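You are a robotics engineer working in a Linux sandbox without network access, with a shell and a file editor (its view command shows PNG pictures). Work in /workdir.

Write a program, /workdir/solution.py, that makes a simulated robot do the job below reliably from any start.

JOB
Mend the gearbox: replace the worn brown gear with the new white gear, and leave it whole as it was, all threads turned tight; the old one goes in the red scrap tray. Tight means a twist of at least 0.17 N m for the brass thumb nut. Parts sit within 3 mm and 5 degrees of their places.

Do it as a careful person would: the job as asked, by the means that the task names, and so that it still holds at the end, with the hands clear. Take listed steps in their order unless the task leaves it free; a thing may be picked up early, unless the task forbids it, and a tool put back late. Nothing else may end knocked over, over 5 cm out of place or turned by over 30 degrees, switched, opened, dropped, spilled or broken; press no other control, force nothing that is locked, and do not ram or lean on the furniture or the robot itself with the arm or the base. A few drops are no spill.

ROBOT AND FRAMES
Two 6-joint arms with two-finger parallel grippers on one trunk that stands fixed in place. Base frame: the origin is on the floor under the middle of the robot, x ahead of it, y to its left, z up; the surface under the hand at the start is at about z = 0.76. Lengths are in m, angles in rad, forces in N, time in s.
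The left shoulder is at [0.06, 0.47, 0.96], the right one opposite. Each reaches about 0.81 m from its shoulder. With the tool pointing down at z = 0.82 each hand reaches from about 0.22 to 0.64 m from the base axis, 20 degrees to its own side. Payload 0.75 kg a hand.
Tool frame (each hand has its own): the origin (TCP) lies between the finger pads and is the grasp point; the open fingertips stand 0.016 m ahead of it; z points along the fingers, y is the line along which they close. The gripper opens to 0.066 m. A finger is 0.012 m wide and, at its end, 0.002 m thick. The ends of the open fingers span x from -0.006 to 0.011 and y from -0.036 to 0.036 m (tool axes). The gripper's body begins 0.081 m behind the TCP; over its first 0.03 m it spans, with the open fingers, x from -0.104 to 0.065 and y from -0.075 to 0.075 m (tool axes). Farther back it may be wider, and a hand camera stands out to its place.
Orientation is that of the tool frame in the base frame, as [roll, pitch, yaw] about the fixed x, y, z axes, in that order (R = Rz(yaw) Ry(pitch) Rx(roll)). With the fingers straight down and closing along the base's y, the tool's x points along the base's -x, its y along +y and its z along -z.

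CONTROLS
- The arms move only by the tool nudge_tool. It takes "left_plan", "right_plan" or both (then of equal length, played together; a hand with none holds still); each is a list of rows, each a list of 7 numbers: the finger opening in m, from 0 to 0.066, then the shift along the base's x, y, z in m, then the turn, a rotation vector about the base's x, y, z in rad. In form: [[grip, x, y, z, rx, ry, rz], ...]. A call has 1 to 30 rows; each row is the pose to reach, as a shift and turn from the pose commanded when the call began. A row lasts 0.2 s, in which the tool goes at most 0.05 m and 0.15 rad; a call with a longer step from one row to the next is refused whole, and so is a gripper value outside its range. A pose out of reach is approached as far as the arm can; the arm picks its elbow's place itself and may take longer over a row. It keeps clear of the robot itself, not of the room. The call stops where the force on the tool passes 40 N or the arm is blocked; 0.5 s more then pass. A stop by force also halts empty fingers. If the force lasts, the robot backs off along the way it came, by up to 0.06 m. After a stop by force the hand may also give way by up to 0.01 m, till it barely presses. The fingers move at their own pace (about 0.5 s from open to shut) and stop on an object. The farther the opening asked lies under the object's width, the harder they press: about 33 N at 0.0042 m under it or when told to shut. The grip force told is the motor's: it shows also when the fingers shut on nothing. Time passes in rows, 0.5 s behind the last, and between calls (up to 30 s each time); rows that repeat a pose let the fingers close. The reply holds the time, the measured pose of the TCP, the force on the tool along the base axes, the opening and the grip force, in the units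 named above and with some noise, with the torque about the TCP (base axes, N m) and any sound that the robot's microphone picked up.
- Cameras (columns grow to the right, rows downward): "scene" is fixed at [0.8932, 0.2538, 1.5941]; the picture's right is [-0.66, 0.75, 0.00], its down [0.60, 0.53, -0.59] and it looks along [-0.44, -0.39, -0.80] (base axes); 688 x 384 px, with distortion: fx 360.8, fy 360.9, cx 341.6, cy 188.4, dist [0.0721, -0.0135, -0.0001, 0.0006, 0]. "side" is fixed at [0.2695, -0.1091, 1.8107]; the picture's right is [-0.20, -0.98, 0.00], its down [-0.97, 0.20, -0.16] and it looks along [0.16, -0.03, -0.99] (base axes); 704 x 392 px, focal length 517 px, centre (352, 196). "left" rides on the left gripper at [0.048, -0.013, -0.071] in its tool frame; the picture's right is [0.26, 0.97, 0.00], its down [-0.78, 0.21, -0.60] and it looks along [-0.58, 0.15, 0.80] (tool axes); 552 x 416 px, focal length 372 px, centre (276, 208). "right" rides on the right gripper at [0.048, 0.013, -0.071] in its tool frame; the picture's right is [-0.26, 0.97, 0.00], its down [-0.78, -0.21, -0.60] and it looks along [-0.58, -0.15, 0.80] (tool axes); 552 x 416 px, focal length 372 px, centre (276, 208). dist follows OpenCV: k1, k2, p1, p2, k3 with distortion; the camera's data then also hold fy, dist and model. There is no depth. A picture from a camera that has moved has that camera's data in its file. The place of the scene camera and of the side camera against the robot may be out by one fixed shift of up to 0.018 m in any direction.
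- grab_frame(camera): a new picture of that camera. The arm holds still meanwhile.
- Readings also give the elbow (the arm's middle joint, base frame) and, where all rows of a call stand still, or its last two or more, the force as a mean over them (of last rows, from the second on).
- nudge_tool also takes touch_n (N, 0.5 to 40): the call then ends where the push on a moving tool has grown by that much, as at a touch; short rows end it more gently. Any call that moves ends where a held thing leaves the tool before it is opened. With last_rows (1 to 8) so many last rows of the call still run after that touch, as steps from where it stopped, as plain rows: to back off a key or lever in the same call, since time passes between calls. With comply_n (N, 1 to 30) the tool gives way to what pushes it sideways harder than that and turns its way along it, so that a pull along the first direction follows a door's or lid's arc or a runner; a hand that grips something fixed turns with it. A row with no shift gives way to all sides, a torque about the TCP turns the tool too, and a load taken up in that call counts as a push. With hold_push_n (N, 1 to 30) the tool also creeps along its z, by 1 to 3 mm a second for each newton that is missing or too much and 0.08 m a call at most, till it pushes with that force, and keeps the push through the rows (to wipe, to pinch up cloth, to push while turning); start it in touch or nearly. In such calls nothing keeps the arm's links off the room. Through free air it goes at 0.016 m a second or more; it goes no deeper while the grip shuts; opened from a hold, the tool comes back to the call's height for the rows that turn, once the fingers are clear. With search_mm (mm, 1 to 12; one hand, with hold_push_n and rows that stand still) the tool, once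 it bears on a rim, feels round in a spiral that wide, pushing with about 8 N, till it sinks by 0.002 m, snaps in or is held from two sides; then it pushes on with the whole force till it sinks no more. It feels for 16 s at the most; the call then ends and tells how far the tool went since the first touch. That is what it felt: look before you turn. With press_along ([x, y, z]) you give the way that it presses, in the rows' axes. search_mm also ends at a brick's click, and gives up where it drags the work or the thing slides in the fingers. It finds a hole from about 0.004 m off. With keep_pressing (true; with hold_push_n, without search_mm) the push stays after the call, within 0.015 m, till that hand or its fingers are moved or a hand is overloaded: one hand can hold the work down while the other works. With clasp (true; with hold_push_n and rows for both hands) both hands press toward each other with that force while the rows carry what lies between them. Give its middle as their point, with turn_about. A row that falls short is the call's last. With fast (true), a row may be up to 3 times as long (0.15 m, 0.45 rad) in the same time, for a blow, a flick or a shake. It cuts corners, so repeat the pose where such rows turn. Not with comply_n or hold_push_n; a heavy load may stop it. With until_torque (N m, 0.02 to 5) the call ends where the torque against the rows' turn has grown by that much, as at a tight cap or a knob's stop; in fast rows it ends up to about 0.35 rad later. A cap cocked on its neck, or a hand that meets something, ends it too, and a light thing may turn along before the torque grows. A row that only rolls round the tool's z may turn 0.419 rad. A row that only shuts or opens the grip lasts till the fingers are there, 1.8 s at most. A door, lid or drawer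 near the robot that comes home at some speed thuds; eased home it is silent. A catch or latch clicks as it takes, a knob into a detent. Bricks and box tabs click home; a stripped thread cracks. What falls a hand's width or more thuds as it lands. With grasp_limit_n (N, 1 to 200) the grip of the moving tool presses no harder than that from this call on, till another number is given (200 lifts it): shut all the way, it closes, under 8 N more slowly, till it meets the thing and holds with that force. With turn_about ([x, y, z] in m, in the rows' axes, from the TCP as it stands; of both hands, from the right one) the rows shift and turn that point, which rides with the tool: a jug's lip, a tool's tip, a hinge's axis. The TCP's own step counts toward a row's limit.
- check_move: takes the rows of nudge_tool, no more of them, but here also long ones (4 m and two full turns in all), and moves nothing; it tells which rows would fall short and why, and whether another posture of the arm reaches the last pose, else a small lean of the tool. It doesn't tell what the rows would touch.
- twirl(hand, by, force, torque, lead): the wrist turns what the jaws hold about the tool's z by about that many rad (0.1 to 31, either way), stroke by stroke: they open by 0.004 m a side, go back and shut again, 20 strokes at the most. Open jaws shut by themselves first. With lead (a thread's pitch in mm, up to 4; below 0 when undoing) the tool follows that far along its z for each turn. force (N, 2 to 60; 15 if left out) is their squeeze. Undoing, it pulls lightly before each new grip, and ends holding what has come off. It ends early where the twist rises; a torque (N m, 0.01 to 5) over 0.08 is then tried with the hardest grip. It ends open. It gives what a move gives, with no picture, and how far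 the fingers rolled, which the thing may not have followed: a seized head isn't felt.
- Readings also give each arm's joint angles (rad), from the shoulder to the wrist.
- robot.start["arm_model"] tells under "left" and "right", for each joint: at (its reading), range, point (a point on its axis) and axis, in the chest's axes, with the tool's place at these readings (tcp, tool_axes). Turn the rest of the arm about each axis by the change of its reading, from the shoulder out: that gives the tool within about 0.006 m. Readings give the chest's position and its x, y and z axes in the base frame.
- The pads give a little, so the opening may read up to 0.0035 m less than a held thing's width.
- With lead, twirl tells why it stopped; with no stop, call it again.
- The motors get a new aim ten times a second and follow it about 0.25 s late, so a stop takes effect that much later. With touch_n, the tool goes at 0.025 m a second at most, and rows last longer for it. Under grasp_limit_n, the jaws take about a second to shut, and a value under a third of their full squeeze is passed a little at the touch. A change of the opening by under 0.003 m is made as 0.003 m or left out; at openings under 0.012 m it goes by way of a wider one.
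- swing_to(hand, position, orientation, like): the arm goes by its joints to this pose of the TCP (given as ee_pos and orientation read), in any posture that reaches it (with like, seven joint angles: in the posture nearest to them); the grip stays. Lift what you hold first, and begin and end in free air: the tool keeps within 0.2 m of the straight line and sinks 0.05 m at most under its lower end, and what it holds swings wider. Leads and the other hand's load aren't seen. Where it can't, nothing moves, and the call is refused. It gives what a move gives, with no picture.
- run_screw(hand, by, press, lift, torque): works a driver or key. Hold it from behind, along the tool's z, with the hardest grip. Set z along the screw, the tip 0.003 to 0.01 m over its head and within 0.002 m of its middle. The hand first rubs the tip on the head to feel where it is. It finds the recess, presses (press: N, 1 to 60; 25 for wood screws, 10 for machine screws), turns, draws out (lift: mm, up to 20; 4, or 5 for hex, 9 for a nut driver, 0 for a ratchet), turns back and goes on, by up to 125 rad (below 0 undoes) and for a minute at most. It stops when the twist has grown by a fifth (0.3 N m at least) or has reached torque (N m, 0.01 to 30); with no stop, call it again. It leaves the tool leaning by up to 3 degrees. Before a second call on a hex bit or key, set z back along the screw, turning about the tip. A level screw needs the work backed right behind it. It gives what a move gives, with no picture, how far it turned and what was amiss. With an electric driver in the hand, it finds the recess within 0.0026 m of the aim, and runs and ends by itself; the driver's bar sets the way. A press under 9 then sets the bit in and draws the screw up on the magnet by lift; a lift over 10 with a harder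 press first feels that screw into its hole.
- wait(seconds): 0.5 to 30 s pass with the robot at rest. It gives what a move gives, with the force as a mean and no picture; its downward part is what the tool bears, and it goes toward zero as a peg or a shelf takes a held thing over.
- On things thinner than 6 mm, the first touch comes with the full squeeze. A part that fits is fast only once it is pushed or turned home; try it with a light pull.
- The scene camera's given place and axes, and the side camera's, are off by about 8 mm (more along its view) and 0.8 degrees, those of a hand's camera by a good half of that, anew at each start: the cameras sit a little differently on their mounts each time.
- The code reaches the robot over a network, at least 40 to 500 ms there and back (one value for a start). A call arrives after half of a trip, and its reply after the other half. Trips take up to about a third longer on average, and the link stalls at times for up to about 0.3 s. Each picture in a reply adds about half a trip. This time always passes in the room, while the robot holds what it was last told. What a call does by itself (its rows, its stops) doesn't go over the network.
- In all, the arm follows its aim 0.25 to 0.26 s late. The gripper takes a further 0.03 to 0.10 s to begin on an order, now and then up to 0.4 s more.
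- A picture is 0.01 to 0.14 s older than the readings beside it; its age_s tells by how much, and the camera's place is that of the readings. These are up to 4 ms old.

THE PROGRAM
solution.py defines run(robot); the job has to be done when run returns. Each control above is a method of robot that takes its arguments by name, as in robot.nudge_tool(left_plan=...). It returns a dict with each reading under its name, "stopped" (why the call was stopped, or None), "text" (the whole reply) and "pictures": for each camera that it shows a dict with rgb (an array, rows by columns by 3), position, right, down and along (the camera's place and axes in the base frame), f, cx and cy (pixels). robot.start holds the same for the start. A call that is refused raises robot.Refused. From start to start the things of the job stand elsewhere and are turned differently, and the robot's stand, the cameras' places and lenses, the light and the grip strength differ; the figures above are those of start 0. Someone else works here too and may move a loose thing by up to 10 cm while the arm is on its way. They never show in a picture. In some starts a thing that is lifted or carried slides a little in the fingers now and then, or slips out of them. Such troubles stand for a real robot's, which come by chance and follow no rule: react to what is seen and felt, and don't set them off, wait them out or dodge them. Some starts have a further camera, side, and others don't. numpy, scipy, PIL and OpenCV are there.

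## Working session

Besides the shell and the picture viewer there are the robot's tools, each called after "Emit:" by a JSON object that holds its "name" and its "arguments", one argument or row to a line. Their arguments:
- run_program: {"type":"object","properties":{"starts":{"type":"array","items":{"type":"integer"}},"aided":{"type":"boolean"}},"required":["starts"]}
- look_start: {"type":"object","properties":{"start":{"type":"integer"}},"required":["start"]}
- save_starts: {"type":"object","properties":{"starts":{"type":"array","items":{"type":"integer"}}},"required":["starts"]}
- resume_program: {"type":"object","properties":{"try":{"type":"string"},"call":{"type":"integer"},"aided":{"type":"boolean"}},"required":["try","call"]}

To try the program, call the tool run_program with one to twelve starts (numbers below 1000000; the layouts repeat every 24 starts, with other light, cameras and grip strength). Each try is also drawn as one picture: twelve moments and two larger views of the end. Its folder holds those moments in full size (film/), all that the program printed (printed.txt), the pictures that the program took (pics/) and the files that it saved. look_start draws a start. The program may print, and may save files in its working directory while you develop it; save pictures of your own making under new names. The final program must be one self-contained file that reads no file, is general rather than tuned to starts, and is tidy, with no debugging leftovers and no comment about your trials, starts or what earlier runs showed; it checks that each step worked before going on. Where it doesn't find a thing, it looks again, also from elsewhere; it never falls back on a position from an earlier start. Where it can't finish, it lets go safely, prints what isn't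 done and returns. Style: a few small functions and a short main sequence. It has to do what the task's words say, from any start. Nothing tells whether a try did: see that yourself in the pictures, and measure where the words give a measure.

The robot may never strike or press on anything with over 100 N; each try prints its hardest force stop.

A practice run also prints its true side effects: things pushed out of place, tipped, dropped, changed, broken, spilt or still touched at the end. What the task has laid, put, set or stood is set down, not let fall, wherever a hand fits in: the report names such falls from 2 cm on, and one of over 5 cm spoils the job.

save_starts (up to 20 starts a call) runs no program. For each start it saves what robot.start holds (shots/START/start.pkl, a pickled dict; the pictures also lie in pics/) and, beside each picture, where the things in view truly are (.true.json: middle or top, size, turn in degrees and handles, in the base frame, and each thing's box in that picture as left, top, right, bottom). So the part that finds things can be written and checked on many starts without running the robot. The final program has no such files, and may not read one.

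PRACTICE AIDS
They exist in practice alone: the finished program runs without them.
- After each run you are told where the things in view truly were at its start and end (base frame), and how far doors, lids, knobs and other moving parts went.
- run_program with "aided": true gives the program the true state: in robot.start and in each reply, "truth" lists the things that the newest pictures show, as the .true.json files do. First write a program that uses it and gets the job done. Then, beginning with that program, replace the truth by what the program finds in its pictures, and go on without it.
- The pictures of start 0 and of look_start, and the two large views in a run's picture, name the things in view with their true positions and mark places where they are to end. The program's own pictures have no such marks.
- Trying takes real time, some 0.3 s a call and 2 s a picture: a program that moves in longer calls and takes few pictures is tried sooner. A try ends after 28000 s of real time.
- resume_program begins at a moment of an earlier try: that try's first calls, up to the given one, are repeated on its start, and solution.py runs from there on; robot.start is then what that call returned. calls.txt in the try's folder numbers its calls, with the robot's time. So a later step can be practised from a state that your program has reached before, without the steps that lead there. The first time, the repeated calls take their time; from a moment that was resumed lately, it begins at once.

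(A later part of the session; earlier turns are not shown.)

```bash
cd /workdir; cat src/b_view.py src/c_hand.py
```

```text
# ---------------------------------------------------------------- pictures

FREE = np.array([8 * MM] * 3 + [0.05] * 3)  # how far a fit may stray from its guess
UPRIGHT = np.array([5 * MM] * 3 + [0.003, 0.003, 0.05])


class View:
    """A hand camera's picture, with the camera's pose and the solids that stand in its way."""

    def __init__(self, picture, camera, blinds):
        self.rgb, self.focal = picture["rgb"], picture["f"]
        self.centre = np.array([picture["cx"], picture["cy"]]) - 0.5
        self.camera, self.blinds = camera, blinds
        self.tone = cv2.GaussianBlur(np.sqrt(self.rgb.astype(np.float32) + 8), (0, 0), 0.7)
        self.ridges = None

    def pixel(self, points):
        return points[..., :2] / points[..., 2:] * self.focal + self.centre

    def shows(self, points):
        """Which points (camera's axes) lie in the picture, above the gripper's rail, and unhidden."""
        spot = self.pixel(points)
        inside = (points[:, 2] > 0.02) & (spot > 3).all(1) & (spot < [self.rgb.shape[1] - 4, 300]).all(1)
        inside[inside] = ~hidden(np.zeros(3), points[inside], self.blinds)
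        return inside

    def colours(self, points, solids=()):
        """The colours at points of the base frame, NaN where they don't show."""
        local = apply(inv(self.camera), points)
        seen = self.shows(local)
        seen[seen] = ~hidden(self.camera[:3, 3], points[seen], solids)
        column, row = self.pixel(local[seen]).round().astype(int).T
        result = np.full(points.shape, np.nan, np.float32)
        result[seen] = cv2.medianBlur(self.rgb, 3)[row, column] + 4.0
        return result

    def edges(self, shape, local):
        """A shape's visible edge points, their pixels and their normals in the picture."""
        edges = shape.outline(inv(local)[:3, 3])
        edges = edges[self.shows(apply(local, edges[:, :3]))]
        spot = self.pixel(apply(local, edges[:, :3]))
        along = self.pixel(apply(local, edges[:, :3] + 1e-4 * edges[:, 3:])) - spot
        return edges[:, :3], spot, along[:, ::-1] * [1, -1] / (norm(along, axis=1, keepdims=True) + 1e-12)

    def share_shown(self, shape, frame):
        local = inv(self.camera) @ frame
        return self.shows(apply(local, shape.outline(inv(local)[:3, 3])[:, :3])).mean()

    def nearest_edges(self, spot, normal, reach):
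        """The picture's edge next to each pixel, along its normal, and how far it can be trusted."""
        steps = np.arange(-reach - 1, reach + 1.01, 0.5)
        profile = 0
        for aside in (-1.2, 0, 1.2):
            probe = spot[:, None] + steps[:, None] * normal[:, None] + aside * normal[:, None, ::-1] * [-1, 1]
            profile = profile + cv2.remap(self.tone, probe.astype(np.float32), None, cv2.INTER_LINEAR,
                                          borderMode=cv2.BORDER_REPLICATE) / 3
        slope = norm(profile[:, 2:] - profile[:, :-2], axis=2)
        peak = (slope[:, 1:-1] >= slope[:, :-2]) & (slope[:, 1:-1] > slope[:, 2:])
        merit = np.minimum(slope[:, 1:-1], 1.2) * peak * np.exp(-0.75 * (steps[2:-2] / reach) ** 2)
        best = merit.argmax(1)
        a, b, c = (slope[np.arange(len(best)), best + k] for k in range(3))
        offset = steps[best + 2] + 0.5 * np.clip(0.5 * (a - c) / np.minimum(a - 2 * b + c, -1e-6), -1, 1)
        return spot + offset[:, None] * normal, np.clip((b - 0.12) / 0.4, 0, 1) * (merit.max(1) > 0)

    def fit(self, shape, guess, slack=FREE, reaches=(8, 5, 3, 2, 2)):
        """Refines a pose; also gives the share of the shape's edges that the picture bears out."""
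        local = start = inv(self.camera) @ guess
        prior = np.diag(1 / slack ** 2)
        for reach in reaches:
            points, spot, normal = self.edges(shape, local)
            if len(points) < 20:
                return guess, 0.0
            found, trust = self.nearest_edges(spot, normal, reach)
            for k in range(4):
                seen = apply(local, points)
                miss = ((self.pixel(seen) - found) * normal).sum(1)
                pull = np.c_[normal, -(normal * seen[:, :2]).sum(1) / seen[:, 2]] * self.focal / seen[:, 2:]
                pull = pull @ local[:3, :3]
                slopes = np.hstack([pull, np.cross(points, pull)])
                scale = max(0.6, reach / (1.5 + k))
                weighted = slopes.T * trust / (1 + (miss / scale) ** 2) ** 2 / scale ** 2
                local = local @ twist(-np.linalg.solve(weighted @ slopes + prior,
                                                       weighted @ miss + prior @ untwist(inv(start) @ local)))
        good = (abs(miss) < 0.8) & (trust > 0.3)
        self.matches = points[good], found[good], normal[good]
        return self.camera @ local, good.sum() / (len(good) + 5)

    def ridge_maps(self):
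        """For eight directions, how strongly an edge runs near each pixel."""
        if self.ridges is None:
            across, down = cv2.Sobel(self.tone, -1, 1, 0) / 8, cv2.Sobel(self.tone, -1, 0, 1) / 8
            slopes = [np.minimum(norm(across * np.cos(a) + down * np.sin(a), axis=2), 0.6)
                      for a in np.arange(8) * np.pi / 8]
            peaks = [cv2.dilate(np.maximum(slopes[k] - 0.7 * slopes[k - 4], 0), np.ones((5, 5))) for k in range(8)]
            self.ridges = np.array([np.pad(cv2.GaussianBlur(peak, (0, 0), 2), 100) for peak in peaks])
        return self.ridges

    def ridge_score(self, normal, spots):
        """How well edges with these normals lie on the picture's, for any number of sets of their pixels."""
        ways = np.round(np.arctan2(normal[:, 1], normal[:, 0]) * 8 / np.pi).astype(int) % 8
        ridges = self.ridge_maps()
        column, row = np.moveaxis((spots.round().astype(int) + 100).clip(0, np.array(ridges.shape[:0:-1]) - 1), -1, 0)
        return ridges[ways, row, column].mean(-1)

    def sweep(self, shape, guess, reach):
        """Moves a guess across the picture, by up to so many pixels, to where its edges fit best."""
        local = inv(self.camera) @ guess
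        points, spot, normal = self.edges(shape, local)
        if len(points) < 20:
            return guess
        ways = np.round(np.arctan2(normal[:, 1], normal[:, 0]) * 8 / np.pi).astype(int) % 8
        ridges, size = self.ridge_maps(), 2 * reach + 1
        score = sum(ridges[way][v:v + size, u:u + size]
                    for (u, v), way in zip(spot.round().astype(int) + 100 - reach, ways))
        down, across = np.array(np.unravel_index(score.argmax(), score.shape)) - reach
        scale = apply(local, points)[:, 2].mean() / self.focal
        return self.camera @ shift(across * scale, down * scale) @ local

    def choose(self, shape, guesses):
        """The one among many like poses whose edges fit best, and how well."""
        local = inv(self.camera) @ guesses
        points, _, normal = self.edges(shape, local[len(local) // 2])
        if len(points) < 20:
            return guesses[0], 0.0
        seen = local[:, :3] @ np.c_[points, np.ones(len(points))].T
        scores = self.ridge_score(normal, self.pixel(seen.transpose(0, 2, 1)))
        return guesses[scores.argmax()], scores.max() * len(points) / (len(points) + 30)

    def match(self, shape, guesses, reach, slack=FREE):
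        """The best fit that can be had from any of the guesses."""
        fits = [self.fit(shape, self.sweep(shape, guess @ turn(z=phase), reach), slack)
                for guess in guesses for phase in ((0, 0.075, 0.15) if shape is GEAR else (0,))]
        return max(fits, key=lambda fit: fit[1])

    def track(self, shape, guess, slack=FREE, reach=30):
        """Fits a shape that should be about where it was."""
        near = self.fit(shape, guess, slack)
        return near if near[1] > 0.72 else max(near, self.match(shape, [guess], reach, slack), key=lambda fit: fit[1])


# ---------------------------------------------------------------- arms

WRIST = 0.2  # from the wrist's centre to the tool
REACH = 0.581  # how far from the shoulder the wrist's centre is taken for fine work
PLAY = np.array([0.011, 0.034, 0.03, 0.006, -0.009, 0.012])  # joint travel that overcomes friction
EASE = np.array([0.004, 0, 0, 0.002, 0, 0.004])  # joint travel that stops the creep after a move
STILL = np.zeros(6)


def ramp(start, end, step=0.04, angle=0.13):
    count = int(np.ceil(max(1, norm((end - start)[:3]) / step, norm((end - start)[3:]) / angle)))
    return [start + (end - start) * k / count for k in range(1, count + 1)]


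class Hand:
    """One arm with its gripper and camera. Poses are true ones, as far as it is calibrated."""

    def __init__(self, robot, side):
        self.robot, self.side, self.reply = robot, side, robot.start
        self.model = robot.start["arm_model"][side]
        self.chest = shift(*robot.start["chest position"])
        self.shoulder = apply(self.chest, self.model["point"][1])
        self.sign = k = 1 if side == "left" else -1
        axes = [[0.2561 * k, -0.776, -0.5763], [0.9666, 0.2047 * k, 0.1539 * k], [-0.0014 * k, -0.5965, 0.8026]]
        self.mount = self.drawn_mount = pose(Rotation.from_matrix(axes).as_matrix(), (0.0485, -0.0125 * k, -0.0709))
        self.offsets = np.zeros(6)  # of the joints from their readings
        self.axis = None  # the commanded direction of the fingers, as long as it is known
        self.opening = 0.066
        self.other, self.resting = None, True
        self.part = self.hold = None  # what it holds, and that part's pose in the tool's frame
        self.heard = ""  # all sounds so far

    def reading(self, name):
        return np.array(self.reply[f"{self.side}_{name}"])

    @property
    def joints(self):
        return np.delete(self.reading("joint angles"), 2)

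    @property
    def roll(self):
        return -self.sign * (self.joints[5] + self.offsets[5])

    @property
    def width(self):
        return float(self.reading("gripper_width"))

    @property
    def read(self):
        return pose(Rotation.from_euler("xyz", self.reading("orientation")).as_matrix(), self.reading("ee_pos"))

    @property
    def tool(self):
        return self.correction(self.joints, self.offsets) @ self.read

    def correction(self, joints, offsets):
        return self.forward(joints + offsets)[0] @ inv(self.forward(joints)[0])

    def forward(self, joints):
        """The tool's pose and Jacobian at these joint angles."""
        frame, hinges = self.chest, []
        for k, angle in zip((0, 1, 3, 4, 5, 6), joints):
            axis, point = np.array(self.model["axis"][k]), np.array(self.model["point"][k])
            axis = axis / norm(axis)
            hinges.append((frame[:3, :3] @ axis, apply(frame, point)))
            frame = frame @ shift(*point) @ turn(*axis * (angle - self.model["at"][k])) @ shift(*-point)
        frame = frame @ pose(Rotation.from_matrix(np.array(self.model["tool_axes"]).T).as_matrix(), self.model["tcp"])
        axes, points = np.array(hinges).transpose(1, 0, 2)
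        return frame, np.hstack([np.cross(axes, frame[:3, 3] - points), axes]).T

    def inverse(self, target):
        """The joint readings at which the tool has this pose."""
        joints = self.joints
        for _ in range(60):
            frame, slopes = self.forward(joints)
            step = np.linalg.solve(slopes.T @ slopes + 1e-5 * np.eye(6), slopes.T @ gap(frame, target))
            joints = joints + step * min(1, 0.2 / (abs(step).max() + 1e-12))
            if abs(step).max() < 1e-5:
                break
        return np.r_[joints[:5], wrap(joints[5])] - self.offsets

    def way_to(self, target):
        return gap(self.read, self.forward(self.inverse(target))[0])

    def radius(self, points):
        return norm(np.asarray(points)[..., :2] - self.shoulder[:2], axis=-1)

    def stretch(self, target):
        return norm(apply(target, (0, 0, -WRIST)) - self.shoulder)

    def facing(self, place):
        """The tool pointing down at a place, with its wrist unrolled."""
        x, y = np.asarray(place)[:2] - self.shoulder[:2]
        return shift(*place) @ turn(z=np.arctan2(y, x)) @ DOWN

    def viewpoint(self, place, distance, roll=0.0, lean=0.0, aside=0.0):
        """A pose within reach from which the camera sees a place between the fingers."""
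        sight = apply(self.mount, np.array([0, -0.25, 1]) * distance)
        for more in np.arange(0, 0.9, 0.05):
            target = self.facing(place) @ turn(-aside, -lean - more) @ turn(z=roll) @ shift(*-sight)
            if self.stretch(target) < 0.57:
                break
        return target

    def send(self, rows, openings=None, **options):
        """Plays rows of shifts and turns and tells why they were stopped, if they were."""
        plan = [[float(opening), *map(float, row)] for opening, row in zip(openings or [self.opening] * 30, rows)]
        self.reply = self.robot.nudge_tool(**{f"{self.side}_plan": plan}, **options)
        self.heard += self.reply.get("heard") or ""
        stop = self.reply["stopped"]
        self.axis = None if stop or self.axis is None else apply(turn(*rows[-1][3:]), self.axis)
        if self.part and self.width < self.part.width - 5 * MM:
            raise Setback(f"the {self.part.name} slipped out of the fingers")
        return stop

    def swing(self, target):
        """Goes by the joints, which also makes the commanded pose a known one."""
        joints = self.inverse(target)
        frame = self.forward(joints)[0]
        self.reply = self.robot.swing_to(hand=self.side, position=frame[:3, 3].tolist(),
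                                         orientation=Rotation.from_matrix(frame[:3, :3]).as_euler("xyz").tolist(),
                                         like=np.insert(joints, 2, 0).tolist())
        self.axis = frame[:3, 2]

    def go(self, *targets, step=0.04, **options):
        """Moves through poses, to within some millimetres."""
        rows = [STILL]
        for target in targets:
            rows += ramp(rows[-1], self.way_to(target), step)
        rows, done, stop = rows[1:] + rows[-1:], STILL, None
        while rows and not stop:
            stop = self.send([gap(twist(done), twist(row)) for row in rows[:30]], **options)
            rows, done = rows[30:], rows[:30][-1]
        return stop

    def raised(self, target):
        """A pose, lifted to a height that clears everything and drawn in to where that can be reached."""
        target = at_height(target, max(CARRY, target[2, 3]))
        inward = (self.shoulder - target[:3, 3]) * [1, 1, 0]
        return shift(*inward / norm(inward) * max(0, self.stretch(target) - 0.588)) @ target

    def travel(self, target):
        """Moves to a pose by way of a height that clears everything, once the other hand is out of the way."""
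        if not self.other.resting:
            self.other.rest()
        self.resting = False
        if abs(self.inverse(target)[5] - self.joints[5]) > 2:
            self.go(self.raised(self.tool))
            self.swing(self.raised(shift(z=0.02) @ self.raised(target)))
            self.go(target)
        else:
            self.go(self.raised(self.tool), self.raised(target), target)
        if norm(gap(self.tool, target)[:3]) > 0.04:
            raise Setback(f"the {self.side} arm doesn't get where it should")

    def slack(self, way):
        """The move that takes up the friction of the three big joints toward the given directions."""
        frame, slopes = self.forward(self.joints)
        torque = -(slopes[:3] + np.cross(slopes[3:].T, -WRIST * frame[:3, 2]).T).T @ self.reading("force")
        lever = self.radius(apply(frame, (0, 0, -WRIST))) / 0.5
        middle, friction = np.array([0, -0.7 * lever, -0.15]), np.array([0.5, 2.1 * lever, 1.2])
        return slopes[:, :3] @ (friction * (way[:3] - np.clip((torque[:3] - middle) / friction, -2, 2))) * 0.0068

    def relax(self):
        self.send([self.slack(STILL)] * 3)

    def line(self, target, step=0.004):
        """A short straight move that allows for the joints' friction."""
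        start = self.slack(np.clip((self.inverse(target) - self.joints) / 0.008, -1, 1))
        end = start + self.way_to(target)
        step = max(step, norm((end - start)[:3]) / 24)
        return self.send(ramp(STILL, start) + ramp(start, end, step) + [end] * 2)

    def press(self, force, rows=3):
        self.send([STILL] * rows, hold_push_n=force, press_along=[0, 0, -1])

    def settle(self, target, again=False):
        """Comes to a pose with every joint moving its usual way, so that friction leaves the same error."""
        slopes = self.forward(self.inverse(target))[1]
        end = self.way_to(target) + (slopes @ EASE if again else self.slack(np.ones(6)))
        back = end - slopes @ PLAY
        self.send(ramp(STILL, back, 0.03) + [back] + ramp(back, end, 0.008) + [end] * 2 + [end - slopes @ EASE] * 2)

    def servo(self, target, measure, sideways, upward, again=False):
        """Settles on a pose, and again for as long as measure() gives one that is too far off."""
        for k in range(6):
            self.settle(target, again or k > 0)
            target = measure()
            miss = gap(self.tool, target)
            if norm(miss[:2]) < sideways * (1 + k / 4) and abs(miss[2]) < upward * (1 + k / 4):
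                break
        return target

    def rolling(self, angle, step=0.415):
        count = int(np.ceil(abs(angle) / step)) or 1
        axis = self.read[:3, 2] if self.axis is None else self.axis
        return [np.r_[0, 0, 0, axis * angle * k / count] for k in range(1, count + 1)]

    def roll_to(self, angle):
        rows = self.rolling(angle - self.roll)
        self.send(rows + rows[-1:])

    def grip(self, opening):
        self.opening = opening
        self.send([STILL] * 2, grasp_limit_n=200)

    def look(self):
        picture = self.robot.grab_frame(camera=self.side)["pictures"][self.side]
        return View(picture, self.tool @ self.mount, [planes @ self.mount for planes in finger_solids(self.width)])

    def look_at(self, place, distance, **attitude):
        self.travel(self.viewpoint(place, distance, **attitude))
        return self.look()

    def find_fingers(self, view):
        """Tells the camera's seat on the gripper from where the fingers show."""
        blinds, view.blinds = view.blinds, []
        shape, slack = finger_edges(self.width), np.repeat([5 * MM, 0.01], 3)
        guesses = [view.camera @ shift(z=depth * MM) @ inv(self.mount) for depth in range(-15, 16, 3)]
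        tool, share = view.fit(shape, view.match(shape, guesses, 40, slack)[0], slack, (2, 2))
        view.blinds = blinds
        return (inv(tool) @ view.camera, view.matches) if share > 0.7 else (self.mount, None)

    def rest(self):
        self.travel(self.facing((0.3, 0.52 * self.sign, 1.03)))
        self.resting = True
```

```bash
cd /workdir; cat src/d_find.py
```

```text
# ---------------------------------------------------------------- finding things

class Part:
    """A part of the gearbox. Its measures, in mm, are: the opening at which it is held, how low on
    it the fingertips may go, its place in the gearbox, and its height when it rests on its pin's tip."""

    def __init__(self, name, shape, width, floor, x, seat, tip, radius, fitted=True):
        self.name, self.shape, self.fitted = name, shape, fitted
        self.width, self.floor, self.x, self.seat, self.tip, self.radius = (
            np.array([width, floor, x, seat, tip, radius]) * MM)
        self.opening = 0.066 if shape is COVER else 0.046 if x < 0 else 0.036
        self.pose = None  # where it was last seen off the gearbox
        self.z = self.seat  # and how high it was last seen on its pin

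    def grasp(self, roll=0.0, lean=0.0):
        """The tool's pose in the part's frame."""
        frame = turn(z=roll) @ DOWN @ turn(y=lean) @ shift(z=-12 * MM)
        tips = apply(frame, np.array([(-3, 0, 17.4), (9, 0, 17.4)]) * MM)
        return shift(z=self.floor + 1.2 * MM - tips[:, 2].min()) @ frame


class Gearbox:
    def __init__(self):
        self.pose = None
        self.knob = Part("knob", KNOB, 20.3, 8.5, 8, 18, 30, 11)
        self.nuts = [Part("thumb nut", NUT, 23.5, 5.5, x, 0, 12, 12.5) for x in (46, -46)]
        self.cover = Part("cover", COVER, 55.1, 11.4, 8, -30, 2, 28)
        self.collar = Part("collar", COLLAR, 17.4, 0, 8, -17, 30, 10)
        self.worn = Part("worn gear", GEAR, 13.9, 9, 8, -38, 30, 17.6)
        self.new = Part("new gear", GEAR, 13.9, 9, 8, -38, 30, 17.6, fitted=False)
        self.parts = [self.knob, *self.nuts, self.cover, self.collar, self.worn, self.new]

    def shape(self, unsure=None):
        """What shows of the gearbox as it is now; an unsure part only hides things."""
        shape = FRAME if self.cover.fitted else FRAME + RIM
        for part in self.parts:
            if part.fitted:
                plain = part is unsure or part.shape is GEAR
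                shape += (Shape(solids=part.shape.solids) if plain else part.shape).moved(part.x / MM, part.seat / MM)
        return shape

    def loose(self, but):
        """The other parts that are known to lie about."""
        return [part for part in self.parts if part is not but and part.pose is not None and not part.fitted]

    def on_pin(self, part, z):
        return self.pose @ shift(part.x, 0, z)

    def solids(self):
        """Its bulk, in the base frame."""
        bulk = self.shape().solids + [prism(PLATE, -86, -79), prism(CASE, -79, -42)]
        return [planes @ inv(self.pose) for planes in bulk]

    def ridge(self):
        """Points on its highest parts."""
        points = [(x, y, 30) for x in range(90, 190, 20) for y in (0, 20, 40)] + [(8, 0, 44), (46, 0, 19), (-46, 0, 19)]
        return apply(self.pose, np.array(points) * MM)


class Chart:
    """The table from above, as some pictures show it."""
    STEP = 0.003

    def __init__(self, height=TABLE):
        x, y = np.meshgrid(np.arange(0.14, 0.7, self.STEP), np.arange(-0.86, 0.86, self.STEP), indexing="ij")
        self.points = np.stack([x, y, 0 * x + height], -1)
        self.layers = np.zeros((0, *self.points.shape), np.float32)

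    def add(self, view, solids=()):
        layer = view.colours(self.points.reshape(-1, 3), solids).reshape(1, *self.points.shape)
        self.layers = np.vstack([self.layers, layer])
        return self

    def cell(self, points):
        index = ((np.asarray(points)[..., :2] - self.points[0, 0, :2]) / self.STEP).round().astype(int)
        return tuple(np.moveaxis(np.clip(index, 0, np.array(self.points.shape[:2]) - 1), -1, 0))

    def tints(self):
        """Redness and hue, which the light's strength doesn't change."""
        red, green, blue = np.moveaxis(self.layers, -1, 0)
        return np.log(red / green), (green - blue) / np.maximum(red - blue, 1)

    def wood(self):
        """The tints of the bare table."""
        redness, hue = self.tints()
        brown = (redness > 0.3) & (hue > 0.15)
        return np.median(redness[brown]), np.median(hue[brown])

    def bare(self):
        (redness, hue), wood = self.tints(), self.wood()
        mask = ((abs(redness - wood[0]) < 0.17) & (hue > 0.5 * wood[1])).any(0)
        return cv2.morphologyEx(mask.astype(np.uint8), cv2.MORPH_CLOSE, np.ones((4, 4)))

    def room(self, mask):
        """How far each cell lies from the nearest one outside a mask."""
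        return cv2.distanceTransform(np.pad(mask, 1), cv2.DIST_L2, 5)[1:-1, 1:-1] * self.STEP

    def patches(self, mask):
        """Middle, short and long side, heading and filled share of a mask's patches, largest first."""
        mask = cv2.morphologyEx(mask.any(0).astype(np.uint8), cv2.MORPH_OPEN, np.ones((3, 3)))
        mask = cv2.morphologyEx(mask, cv2.MORPH_CLOSE, np.ones((7, 7)))
        found = []
        for border in sorted(cv2.findContours(mask, cv2.RETR_EXTERNAL, cv2.CHAIN_APPROX_SIMPLE)[0],
                             key=cv2.contourArea, reverse=True):
            (column, row), sides, angle = cv2.minAreaRect(border)
            found.append((self.points[0, 0] + np.array([row, column, 0]) * self.STEP, *np.sort(sides) * self.STEP,
                          -np.radians(angle), cv2.contourArea(border) / (np.prod(sides) + 1)))
        return found


def nearest(hands, place):
    return min(hands, key=lambda hand: hand.radius(place))


def blue_patch(view):
    chart = Chart(TABLE + 0.007).add(view)
    patches = chart.patches(chart.layers[..., 2] > 1.2 * chart.layers[..., 0])
    return patches[0] if patches and patches[0][2] > 0.06 else None


def spot_gearbox(view, box):
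    """Looks for the gearbox, on its blue plate, anywhere in a picture."""
    patch = blue_patch(view)
    if patch is None:
        return None, 0.0
    guesses = [shift(*patch[0][:2], TABLE + 0.086) @ turn(z=patch[3] + quarter * np.pi / 2 + nudge) @ shift(-0.055, -0.016)
               for quarter in range(4) for nudge in (-0.12, 0, 0.12)]
    shape = box.shape()
    fits = [view.match(shape, [guess], 60, 2 * FREE) for guess in guesses]
    return max(((found, share * min(1, 1.6 * view.share_shown(shape, found))) for found, share in fits),
               key=lambda fit: fit[1])


def find_gearbox(hands, box, first=()):
    """Searches the table for the gearbox."""
    for place in [*first, *[(x, y, TABLE) for x in (0.48, 0.36, 0.6) for y in (-0.12, 0.12, -0.4, 0.4)]]:
        hand = nearest(hands, place)
        for distance in (0.36, 0.33, 0.3):
            view = hand.look_at(place, distance)
            patch = blue_patch(view)
            if patch is None:
                break
            found, share = spot_gearbox(view, box)
            if share > 0.72:
                box.pose = level(found)
                return
            place = patch[0]
    raise Unfinished("the gearbox can't be found")


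def sight(view, box, unsure=None):
    """Brings the gearbox's pose up to date from a close picture, if that shows it well."""
    found, share = view.track(box.shape(unsure), box.pose, UPRIGHT)
    sure = share > (0.47 if norm(gap(box.pose, found)[:3]) < 4 * MM else 0.6)
    if sure:
        box.pose = level(found)
    return sure


CALIBRATION = [(0.24, 0, 0.1, 0, 0.066), (0.18, -0.9, 0.1, 0.1, 0.05), (0.2, -1.5, 0.3, -0.15, 0.066),
               (0.22, 0, 0.4, 0.2, 0.04), (0.2, 1.5, 0.3, 0.15, 0.066), (0.18, 0.9, 0.1, -0.2, 0.05),
               (0.17, 0, 0, 0, 0.066)]


def calibrate(hand, box):
    """Finds the joints' offsets and the camera's seat by looking at the gearbox from several sides."""
    sights, fingers = [], []
    for distance, roll, lean, aside, hand.opening in CALIBRATION:
        view = hand.look_at(box.pose[:3, 3], distance, roll=roll, lean=lean, aside=aside)
        matches = hand.find_fingers(view)[1]
        found, share = view.track(box.shape(), box.pose, reach=80)
        fingers += [(view, *matches)] if matches else []
        if share > 0.55:
            sights.append((hand.joints, hand.read, inv(view.camera) @ found))
            adjust(hand, box, sights, fingers)
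    if len(sights) < 4:
        raise Setback("the gearbox doesn't show well")


def adjust(hand, box, sights, fingers):
    def unpack(x):
        return x[:6], hand.drawn_mount @ twist(x[6:12]), shift(*x[12:15]) @ start @ turn(z=x[15])

    def errors(x):
        offsets, mount, frame = unpack(x)
        result = [x[:12] / np.repeat([0.03, 0.03, 6 * MM, 0.012], 3), [(frame[2, 3] - TABLE - 0.086) / (3 * MM)]]
        for joints, read, seen in sights:
            miss = untwist(inv(frame) @ hand.correction(joints, offsets) @ read @ mount @ seen)
            result.append(miss / np.repeat([0.4 * MM, 0.002], 3))
        for view, points, found, normal in fingers:
            result.append(((view.pixel(apply(inv(mount), points)) - found) * normal).sum(1) / 3)
        return np.concatenate(result)

    start = box.pose
    hand.offsets, hand.mount, box.pose = unpack(least_squares(errors, np.zeros(16), loss="soft_l1", x_scale=0.01).x)


def survey(hand, box):
    """Charts the table within the hand's reach."""
    chart = Chart()
    hand.opening = 0.066
    for x, y in ((0.46, 0.1), (0.5, 0.38), (0.42, 0.64), (0.33, 0.62), (0.33, 0.38), (0.33, 0.14), (0.34, -0.06)):
        chart.add(hand.look_at((x, y * hand.sign, TABLE), 0.33, lean=-0.2), box.solids())
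    return chart


def red_square(chart, wood):
    redness, hue = chart.tints()
    for middle, short, long, _, filled in chart.patches((redness > 0.3) & (hue < 0.45 * wood[1])):
        if 0.098 < short and long < min(0.145, short + 0.022) and filled > 0.8:
            return middle
    return None


def around(place, *radii):
    """A place and places in rings about it."""
    return [np.array(place)] + [place + radius * np.array([np.cos(a), np.sin(a), 0])
                                for radius in radii for a in np.arange(6) * np.pi / 3]


def find_tray(hand, box, wood, near):
    chart = Chart(TABLE + 0.014)
    for place in around(near, 0.07, 0.16):
        middle = red_square(chart.add(hand.look_at(place, 0.3, lean=-0.2), box.solids()), wood)
        if middle is not None:
            return middle
    raise Unfinished("the scrap tray can't be found")


def postures(part):
    """Ways in which a part may rest: on the table, on something flat, or against a peg."""
    if part.shape is COVER:
        return [turn(z=a) @ shift(8 * MM) for a in np.arange(48) * np.pi / 24]
    leans = [turn(0.38 * np.cos(a), 0.38 * np.sin(a)) for a in np.arange(8 * (part.shape is GEAR)) * np.pi / 4]
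    return [shift(z=-0.002), shift(z=0.007)] + [shift(z=0.006) @ lean for lean in leans]


def looks_white(view, found):
    face = view.colours(apply(found, np.array([(*corner, 9) for corner in circle(12.5)]) * MM))
    return not np.isnan(face).all() and np.nanpercentile(face.min(1) / face.max(1), 20) > 0.53


TILE = np.array([shift(x * MM, y * MM) for x in range(-24, 25, 3) for y in range(-24, 25, 3)])


def spot_part(view, box, part):
    """Looks for a part all over a picture, tile by tile; gives its likeliest pose and how well that fits."""
    places = Chart().points[::16, ::16].reshape(-1, 3)
    places = places[norm(places - view.camera[:3, 3], axis=1) < 1.7 * (view.camera[2, 3] - TABLE)]
    places = places[~np.isnan(view.colours(places + [0, 0, 0.015])[:, 0])]
    guesses = [view.choose(part.shape, TILE @ shift(*place) @ posture) for place in places for posture in postures(part)]
    best = None, 0.0
    for guess, _ in sorted(guesses, key=lambda guess: -guess[1])[:30]:
        found, share = view.match(part.shape, [guess], 3)
        share *= min(1, 1.3 * view.share_shown(part.shape, found))
        if part.shape is GEAR and looks_white(view, found) != (part is box.new):
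            share -= 0.25
        taken = any(norm(found[:2, 3] - other.pose[:2, 3]) < 0.01 for other in box.loose(part) if other.shape is part.shape)
        if share > best[1] and not taken and abs(found[2, 3] - TABLE - 0.004) < 0.02 and tilt(inv(guess) @ found) < 0.25:
            best = found, share
    return best


def find_part(hands, box, part):
    """Searches for a loose part, first where it was last seen."""
    places = [] if part.pose is None else around(at_height(part.pose, TABLE)[:3, 3], 0.1)
    places += sorted(((x, y, TABLE) for x in (0.33, 0.47) for y in np.arange(-0.64, 0.7, 0.16)),
                     key=lambda place: norm(place - apply(box.pose, (-0.2, -0.05, 0))))
    for place in places:
        hand = nearest(hands, place) if hands[0].radius(place) > 0.6 else hands[0]
        hand.opening = 0.066
        first, share = spot_part(hand.look_at(place, 0.25), box, part)
        if share > 0.55:
            found, share = spot_part(hand.look_at(first[:3, 3], 0.2 if part.shape is COVER else 0.15), box, part)
            if share > 0.62 and norm(found[:2, 3] - first[:2, 3]) < 0.04:
                part.pose = found
                return
    raise Unfinished(f"the {part.name} can't be found")
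```

```bash
cd /workdir; cat src/e_job.py
```

```text
# ---------------------------------------------------------------- the job

SWEEP = 5.39  # the longest roll of the wrist
TIGHT = 0.17
ON_PIN = np.array([1 * MM, 1 * MM, 5 * MM, 0.003, 0.003, 0.05])
HELD = np.array([2 * MM] * 3 + [0.004, 0.004, 0.05])
SLIDES = np.array([shift(x * MM, 0, z * MM) for x in range(-12, 13) for z in range(-12, 13)])


class Job:
    """The steps of the repair. One hand does the work; the other only brings things within its reach."""

    def __init__(self, robot):
        self.hands = [Hand(robot, "right"), Hand(robot, "left")]
        self.hands[0].other, self.hands[1].other = self.hands[::-1]
        self.box = Gearbox()
        self.chart = self.tray = None
        self.refused, self.blocked = robot.Refused, []

    @property
    def hand(self):
        return self.hands[0]

    def prepare(self):
        """Finds the gearbox, gives the work to the nearer hand and charts the table."""
        for hand in self.hands:
            hand.swing(hand.facing((0.3, 0.52 * hand.sign, 1.03)))
            hand.mount = hand.find_fingers(hand.look())[0]
        find_gearbox(self.hands, self.box)
        self.hands.sort(key=lambda hand: self.farthest_nut(hand, self.box.pose))
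        calibrate(self.hand, self.box)
        self.chart = survey(self.hand, self.box)
        self.tray = red_square(self.chart, self.chart.wood())
        if self.tray is None:
            self.tray = find_tray(self.hand, self.box, self.chart.wood(), apply(self.box.pose, (0.12, -0.15, -0.086)))

    # ------------------------------------------------------------ choosing places and grips

    def farthest_nut(self, hand, frame):
        return max(hand.radius(apply(frame, (nut.x, 0, 0))) for nut in self.box.nuts)

    def effort(self, hand, target):
        """How awkward a pose of the tool is."""
        ridge = apply(inv(target), self.box.ridge())
        body = (ridge[:, 2] < -0.07) & (abs(ridge[:, 0] + 0.02) < 0.1) & (abs(ridge[:, 1]) < 0.09)
        x, y, z = untwist(inv(hand.facing(target[:3, 3])) @ target)[3:]
        return 40 * max(0, hand.stretch(target) - 0.545) + 0.15 * abs(z) + 0.5 * np.hypot(x, y) + 5 * body.any()

    def attitude(self, part):
        """The roll and the least lean with which the hand can move a part all along its pin."""
        top = self.box.on_pin(part, 0.02 if part.shape is NUT else 0.038)
        roll = wrap(heading(self.hand.facing(top[:3, 3]) @ DOWN) - heading(top))
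        if part.shape is not NUT:
            roll = np.pi * (abs(roll) > np.pi / 2)  # the jaws go across the gearbox
        return roll, min(np.arange(-0.5, 0.01, 0.01),
                         key=lambda lean: 100 * max(0, self.hand.stretch(top @ part.grasp(roll, lean)) - REACH) - lean)

    def tool_on(self, part, z):
        """The tool's pose that grips a part at this height on its pin."""
        return self.box.on_pin(part, z) @ part.grasp(*self.attitude(part))

    def standing(self, hand, place):
        """The easiest pose of the tool that stands the held part upright at a place."""
        return min((shift(*place) @ turn(z=a) @ inv(hand.hold) for a in ROUND),
                   key=lambda target: self.effort(hand, target))

    def crowding(self, part, target):
        """How many points of other things lie where the open fingers would be."""
        points = [apply(shift(*self.tray), contour(circle(62), 0)[:, :3]), apply(self.box.pose, contour(PLATE, -79)[:, :3])]
        points += [apply(other.pose, np.vstack(other.shape.edges)[:, :3]) for other in self.box.loose(part)]
        points = np.c_[apply(inv(target), np.vstack(points)), np.ones(sum(map(len, points)))]
        return sum((points @ planes.T < 5 * MM).all(1).sum() for planes in finger_solids(part.opening))

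    def pains(self, hand, part, grasp):
        return self.effort(hand, part.pose @ grasp) + 0.3 * self.crowding(part, part.pose @ grasp)

    def plate_cells(self, frame, margin):
        local = apply(inv(frame), self.chart.points)[..., :2] / MM
        return (abs(local - [62, 16]) < np.array([138, 60]) + margin / MM).all(-1)

    def free_spot(self, part, helper=None):
        """A bare place on the table where a part can be set down and picked up again."""
        points, hand = self.chart.points, self.hand
        mask = self.chart.bare() & ~self.plate_cells(self.box.pose, 0.005)
        mask &= norm(points[..., :2] - self.tray[:2], axis=-1) > 0.07
        for other in self.box.loose(part):
            mask &= norm(points[..., :2] - other.pose[:2, 3], axis=-1) > (0.07 if other.shape is COVER else 0.025)
        for place in self.blocked:
            mask &= norm(points[..., :2] - place[:2], axis=-1) > 0.03
        spare = self.chart.room(mask) - (0.07 if part.shape is COVER else 0.025)
        ridge = norm(points[..., None, :2] - self.box.ridge()[:, :2], axis=-1).min(-1)
        cost = (30 * np.maximum(0, 0.008 - spare) - 3 * np.minimum(spare, 0.03) + 5 * np.maximum(0, 0.15 - ridge)
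                + 10 * np.maximum(0, abs(hand.radius(points) - 0.39) - 0.13) + 0.3 * ridge)
        if helper:
            cost += 4 * np.maximum(0, helper.radius(points) - 0.54)
        return points.reshape(-1, 3)[cost.argmin()]

    # ------------------------------------------------------------ looking

    def inspect(self, unsure=None):
        """Makes sure where the gearbox is, from well above it."""
        hand, box = self.hand, self.box
        hand.opening = 0.066
        view = hand.look_at(box.pose[:3, 3], 0.2)
        found, share = view.track(box.shape(unsure), box.pose, UPRIGHT, 80)
        if share > 0.58:
            box.pose = level(found)
        else:
            find_gearbox([hand], box, [box.pose[:3, 3]])

    def sighted(self, view, unsure=None):
        if not sight(view, self.box, unsure):
            raise Setback("the gearbox is not where it was")
        return self.box.pose

    def check_hold(self, hand, view):
        """Measures how the held part sits in the fingers, and screens it off in the picture."""
        shape, guess = hand.part.shape, hand.tool @ hand.hold
        found, share = view.fit(shape, guess, HELD, (4, 3, 2, 2))
        merit = share + 0.06
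        for angle in np.arange(-0.36, 0.37, 0.06) if share < 0.8 else ():
            guesses = hand.tool @ SLIDES @ shift(z=0.012) @ turn(y=angle) @ shift(z=-0.012) @ hand.hold
            fit = view.fit(shape, view.choose(shape, guesses)[0], HELD, (4, 3, 2, 2))
            if fit[1] - 0.3 * abs(angle) > merit:
                (found, share), merit = fit, fit[1] - 0.3 * abs(angle)
        if share > 0.45:
            hand.hold = inv(hand.tool) @ found
        local = inv(hand.mount) @ hand.hold
        view.blinds = view.blinds + [planes @ inv(local) - [0, 0, 0, 2.5 * MM] for planes in shape.solids]

    def on_its_pin(self, part, view, heights):
        """Looks for a part on its pin near these heights, and notes where it is."""
        sight(view, self.box, part)
        seat = self.box.on_pin(part, 0)
        found, share = view.match(part.shape, [seat @ shift(z=z) for z in heights], 4, ON_PIN)
        place = apply(inv(seat), found[:3, 3])
        log("   ON PIN", part.name, place / MM, "%.2f" % share)
        if share < (0.65 if part.shape is COVER else 0.5) or norm(place[:2]) > 3 * MM:
            return False
        part.z = place[2]
        return True

    def locate(self, part):
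        """Finds out where a part has got to."""
        hand = self.hand
        part.fitted = True
        self.inspect(part)
        hand.travel(shift(z=0.03) @ self.tool_on(part, 0.02))
        part.fitted = self.on_its_pin(part, hand.look(), np.arange(part.seat, part.tip, 3 * MM))
        if not part.fitted:
            self.stage(part)

    # ------------------------------------------------------------ taking and laying down

    def close_in(self, hand, part, measure, target):
        """Brings the open fingers around a part; measure(view) gives the pose wanted."""
        hand.opening = part.opening
        hand.travel(shift(z=0.05) @ target)
        self.descend(hand, part, measure, target)

    def descend(self, hand, part, measure, target):
        hover = shift(z=0.022)
        if part.shape is NUT and part.fitted:
            hand.swing(shift(z=0.05) @ target)
        target = hand.servo(hover @ measure(hand.look()), lambda: hover @ measure(hand.look()), 1.5 * MM, 3 * MM)
        target = inv(hover) @ target
        for leeway in np.array([2, 3, 4]) * MM:
            hand.line(target)
            miss = gap(hand.tool, target)
            if norm(miss[:2]) < leeway + 1 * MM and -leeway < miss[2] < leeway + 1.5 * MM:
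                return
        raise Setback(f"the fingers don't get around the {part.name}")

    def seize(self, hand, part, found):
        hand.grip(0)
        if abs(hand.width - part.width) > 3 * MM:
            raise Setback(f"the fingers missed the {part.name}")
        hand.part, hand.hold = part, inv(hand.tool) @ found
        hand.hold[1, 3] = 0
        self.check_hold(hand, hand.look())

    def let_go(self, hand):
        part, part.pose = hand.part, hand.tool @ hand.hold
        hand.part = None
        hand.grip(min(0.066, part.opening + (0 if part.fitted else 0.01)))
        return part

    def pick(self, hand, part, grasp, slack):
        def measure(view):
            found, share = view.track(part.shape, part.pose, slack, 50)
            if share < 0.45:
                raise Setback(f"the {part.name} is not where it was")
            part.pose = level(found) if slack is UPRIGHT else found
            return part.pose @ grasp

        self.close_in(hand, part, measure, part.pose @ grasp)
        self.seize(hand, part, part.pose)
        hand.line(shift(z=0.02) @ hand.tool)

    def set_down(self, hand, place):
        """Lowers the held part until it stands on something, and lets it go."""
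        hand.travel(shift(z=0.028) @ self.standing(hand, place))
        self.check_hold(hand, hand.look())
        hand.line(shift(z=0.001 if hand is self.hand else 0.008) @ self.standing(hand, place))
        for _ in range(5):
            before = hand.tool[2, 3]
            hand.press(1)
            if hand.tool[2, 3] > before - 4 * MM:
                break
        if (hand.tool @ hand.hold)[2, 3] > place[2] + (0.006 if hand is self.hand else 0.015):
            self.blocked.append(place)
            raise Setback(f"something is in the {hand.part.name}'s way")
        part = self.let_go(hand)
        hand.line(hand.tool @ shift(z=-0.04))
        found, share = hand.look().track(part.shape, level(part.pose))
        part.pose = level(found if share > 0.45 else part.pose)

    def stage(self, part):
        """Finds a loose part and, where need be, stands it upright within the working hand's reach."""
        find_part(self.hands, self.box, part)
        if tilt(part.pose) < 0.15 and self.hand.radius(part.pose[:3, 3]) < 0.535:
            return
        options = []
        for hand in self.hands:
            spot = self.free_spot(part, None if hand is self.hand else hand)
            for lean in np.arange(-0.6, 0.61, 0.15):
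                end = min(self.effort(hand, shift(*spot) @ part.grasp(a, lean)) for a in ROUND)
                options += [(end + abs(lean) + self.pains(hand, part, grasp), hand, grasp, spot)
                            for grasp in (part.grasp(a, lean) for a in ROUND[::12 if part.shape is COVER else 1])]
        _, hand, grasp, spot = min(options, key=lambda option: option[0])
        self.pick(hand, part, grasp, FREE)
        self.set_down(hand, spot)

    def fetch(self, part):
        """Gets a part into the working hand, from the gearbox or from the table."""
        if part.fitted:
            self.unscrew(part) if part.shape is NUT else self.pull_off(part)
            return
        roll, lean = self.attitude(part)
        rolls = [roll] if part.shape is COVER else ROUND
        grasp = min((part.grasp(a, lean) for a in rolls), key=lambda grasp: self.pains(self.hand, part, grasp))
        self.pick(self.hand, part, grasp, UPRIGHT)

    # ------------------------------------------------------------ taking apart

    def close_in_on_pin(self, part):
        def measure(view):
            self.sighted(view, None if part.z == part.seat else part)
            return self.tool_on(part, part.z)

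        self.inspect(part)
        self.close_in(self.hand, part, measure, self.tool_on(part, part.z))

    def pull_off(self, part):
        hand = self.hand
        self.close_in_on_pin(part)
        self.seize(hand, part, self.box.on_pin(part, part.z))
        part.fitted = False
        for _ in range(3):
            hand.line(self.over_pin(part, 0.038))
            if self.height(part) > 0.033:
                return
        raise Setback(f"the {part.name} doesn't come off")

    def centre_on(self, nut, roll):
        """Measures a nut's height, rolls the open fingers about it and brings them back if they have strayed."""
        def measure(view):
            if not self.on_its_pin(nut, view, nut.z + np.array([0, -1.5, 1.5]) * MM):
                raise Setback("the thumb nut is not on its stud")
            return self.tool_on(nut, nut.z)

        hand = self.hand
        for _ in range(3):
            if hand.axis is not None:
                hand.relax()
                hand.roll_to(0)
                target = measure(hand.look()) @ turn(z=roll)
                hand.roll_to(roll)
                for _ in range(3):
                    miss = gap(hand.tool, target)
                    log("   NUT %.2f" % (nut.z / MM), miss[:3] / MM, np.degrees(miss[3:]))
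                    if norm(miss[:2]) < 3 * MM and abs(miss[2]) < 3 * MM:
                        return
                    if norm(miss[:2]) > 7 * MM:
                        break
                    hand.line(target)
                    hand.relax()
            hand.line(shift(z=0.025) @ hand.tool)
            self.descend(hand, nut, measure, self.tool_on(nut, nut.z))
        raise Setback("the fingers don't get around the thumb nut")

    def stroke(self, nut, angle, squeeze, pace=0.415, **options):
        """Grips, turns and opens; tells whether the twist ended the turn."""
        hand, rows = self.hand, self.hand.rolling(angle, pace)
        stop = hand.send([STILL] + rows + rows[-1:] * 2, [0] * (len(rows) + 3), grasp_limit_n=squeeze, **options)
        hand.grip(nut.opening)
        return "torque grew" in (stop or "")

    def unscrew(self, nut):
        self.close_in_on_pin(nut)
        self.centre_on(nut, 0.55)
        self.stroke(nut, -1.1, 200, 0.2)
        self.centre_on(nut, SWEEP / 2)
        for _ in range(14):
            before = nut.z
            self.stroke(nut, -SWEEP, 15)
            self.centre_on(nut, SWEEP / 2)
            if nut.z > 5 * MM and nut.z - before < 0.45 * MM and self.lift_nut(nut):
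                return
        raise Setback("the thumb nut doesn't come off")

    def lift_nut(self, nut):
        hand = self.hand
        self.centre_on(nut, 0)
        self.seize(hand, nut, self.box.on_pin(nut, nut.z))
        start = hand.tool
        hand.line(shift(z=0.008) @ start)
        if hand.tool[2, 3] < start[2, 3] + 0.004:
            self.let_go(hand)
            self.centre_on(nut, SWEEP / 2)
            return False
        nut.fitted = False
        hand.line(self.over_pin(nut, 0.024))
        return True

    def take_off(self, part):
        if part.fitted:
            self.fetch(part)
            self.set_down(self.hand, self.free_spot(part))

    def in_tray(self, part):
        self.hand.opening = 0.066
        self.tray = find_tray(self.hand, self.box, self.chart.wood(), self.tray)
        return not part.fitted and norm(part.pose[:2, 3] - self.tray[:2]) < 0.04

    def scrap(self, part):
        if not self.in_tray(part):
            self.fetch(part)
            self.set_down(self.hand, np.r_[self.tray[:2], TABLE + 0.004])
            if not self.in_tray(part):
                raise Setback("the worn gear is not in the tray")

    # ------------------------------------------------------------ putting together

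    def over_pin(self, part, z):
        """The tool's pose that has the held part on its pin's axis, at a height in the gearbox."""
        frame, hold = self.box.on_pin(part, z), self.hand.hold
        if part.shape is not COVER:
            frame = frame @ turn(z=heading(self.tool_on(part, z)) - heading(frame @ inv(hold)))
        return frame @ inv(hold)

    def height(self, part):
        return (inv(self.box.pose) @ self.hand.tool @ self.hand.hold)[2, 3]

    def thread_on(self, part):
        """Gets the held part's bore over the tip of its pin."""
        hand, hover = self.hand, part.tip + 3.5 * MM

        def measure():
            view = hand.look()
            self.check_hold(hand, view)
            if part.shape is not COVER:
                self.sighted(view)
            return self.over_pin(part, hover)

        hand.travel(hand.raised(self.over_pin(part, 0.05)))
        for _ in range(3):
            hand.settle(shift(z=0.012) @ measure())
            hand.servo(measure(), measure, 0.6 * MM, 1.5 * MM, again=True)
            hand.line(self.over_pin(part, part.tip - 7 * MM), step=0.002)
            if self.height(part) > part.tip - 3 * MM:
                hand.send([STILL] * 2, hold_push_n=5, search_mm=5)
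            off = norm(gap(hand.tool, self.over_pin(part, 0))[:2])
            if self.height(part) < part.tip - 3 * MM and off < 3 * MM:
                return
            hand.line(self.over_pin(part, part.tip + 0.018))
        raise Setback(f"the {part.name} doesn't go on")

    def press_home(self, part):
        for wiggle in (0, 0.06, -0.06, 0.12):
            self.hand.line(self.over_pin(part, part.seat - 2 * MM) @ turn(z=0 if part.shape is COVER else wiggle))
            if self.height(part) < part.seat + (2 if part.shape in (GEAR, COLLAR) else 4.5) * MM:
                return
        raise Setback(f"the {part.name} doesn't go home")

    def snapped(self):
        return "snap" in self.hand.heard.rpartition("pop")[2]

    def snap_on(self):
        for force in (22, 26, 30):
            if not self.snapped():
                self.hand.press(force, 10)
                self.hand.press(1, 6)
        if not self.snapped():
            raise Setback("the knob doesn't snap on")

    def screw_on(self, nut):
        before = np.inf
        for _ in range(14):
            self.centre_on(nut, -SWEEP / 2)
            if nut.z < 2.4 * MM:
                return self.tighten(nut)
            push = dict(hold_push_n=2, press_along=[0, 0, -1]) if nut.z > max(5 * MM, before - 0.3 * MM) else {}
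            before = nut.z
            self.stroke(nut, SWEEP, 15, **push)
        raise Setback("the thumb nut doesn't run down")

    def tighten(self, nut):
        """Turns with the hardest grip until more than a tight nut's twist has stopped the wrist twice, then nips up."""
        stops = 0
        for _ in range(18):
            angle, pace, torque = ((2.6, 0.1, 1.15), (0.7, 0.05, 1.15), (0.3, 0.04, 1.7))[stops]
            self.centre_on(nut, -angle / 2)
            stopped = self.stroke(nut, angle, 200, pace, until_torque=torque * TIGHT)
            log("   TIGHTEN", stops, stopped, "%.2f" % (self.hand.roll + angle / 2))
            if stops == 2:
                return
            stops += stopped
        raise Setback("the thumb nut doesn't get tight")

    def put_on(self, part):
        hand = self.hand
        if part.fitted:
            self.close_in_on_pin(part)
            if part.shape is not NUT:
                self.seize(hand, part, self.box.on_pin(part, part.z))
        else:
            if part.shape is COVER:
                hand.travel(hand.raised(self.tool_on(part, 0.03)))
                self.sighted(hand.look())
            self.fetch(part)
            self.thread_on(part)
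        if part.shape is not NUT:
            self.press_home(part)
        if part.shape is KNOB:
            self.snap_on()
        part.fitted = True
        if hand.part:
            part.z = self.height(part)
            self.let_go(hand)
        if part.shape is NUT:
            self.screw_on(part)
        hand.line(shift(z=0.04) @ hand.tool)
        if not self.on_its_pin(part, hand.look(), [part.seat]) or part.z > part.seat + 3 * MM:
            raise Setback(f"the {part.name} is not in its place")
        part.z = part.seat

    def withdraw(self):
        for hand in self.hands:
            hand.rest()

    # ------------------------------------------------------------ when things go wrong

    def free_hands(self):
        """Lays down what the hands hold and takes them up from the work."""
        for hand in self.hands:
            if hand.part and hand.width < hand.part.width - 5 * MM:
                self.let_go(hand)
            if hand.part:
                hand.line(shift(z=0.02) @ hand.tool)
                hand.line(hand.raised(hand.tool))
                hand.part.fitted = False
                self.set_down(hand, self.free_spot(hand.part, None if hand is self.hand else hand))
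            elif not hand.resting:
                hand.grip(min(0.066, max(0.036, hand.width + 0.01)))
                hand.line(shift(z=0.04) @ hand.tool)

    def attempt(self, step, *parts):
        """Does a step; after a setback it clears up, finds the part anew and has another go."""
        for go in range(6):
            try:
                if go:
                    self.free_hands()
                    for part in parts if step != self.stage else ():
                        self.locate(part)
                return step(*parts)
            except (Setback, self.refused) as trouble:
                reason = str(trouble)
                print(f"Setback: {reason}")
        raise Unfinished(reason)


def steps(job):
    box = job.box
    off = [box.knob, *box.nuts, box.cover, box.collar]
    return ([(job.prepare,), (job.stage, box.new)]
            + [(job.take_off, part) for part in off] + [(job.scrap, box.worn)]
            + [(job.put_on, part) for part in [box.new] + off[::-1]] + [(job.withdraw,)])


def run(robot):
    job = Job(robot)
    for step, *parts in steps(job):
        job.attempt(step, *parts)
```

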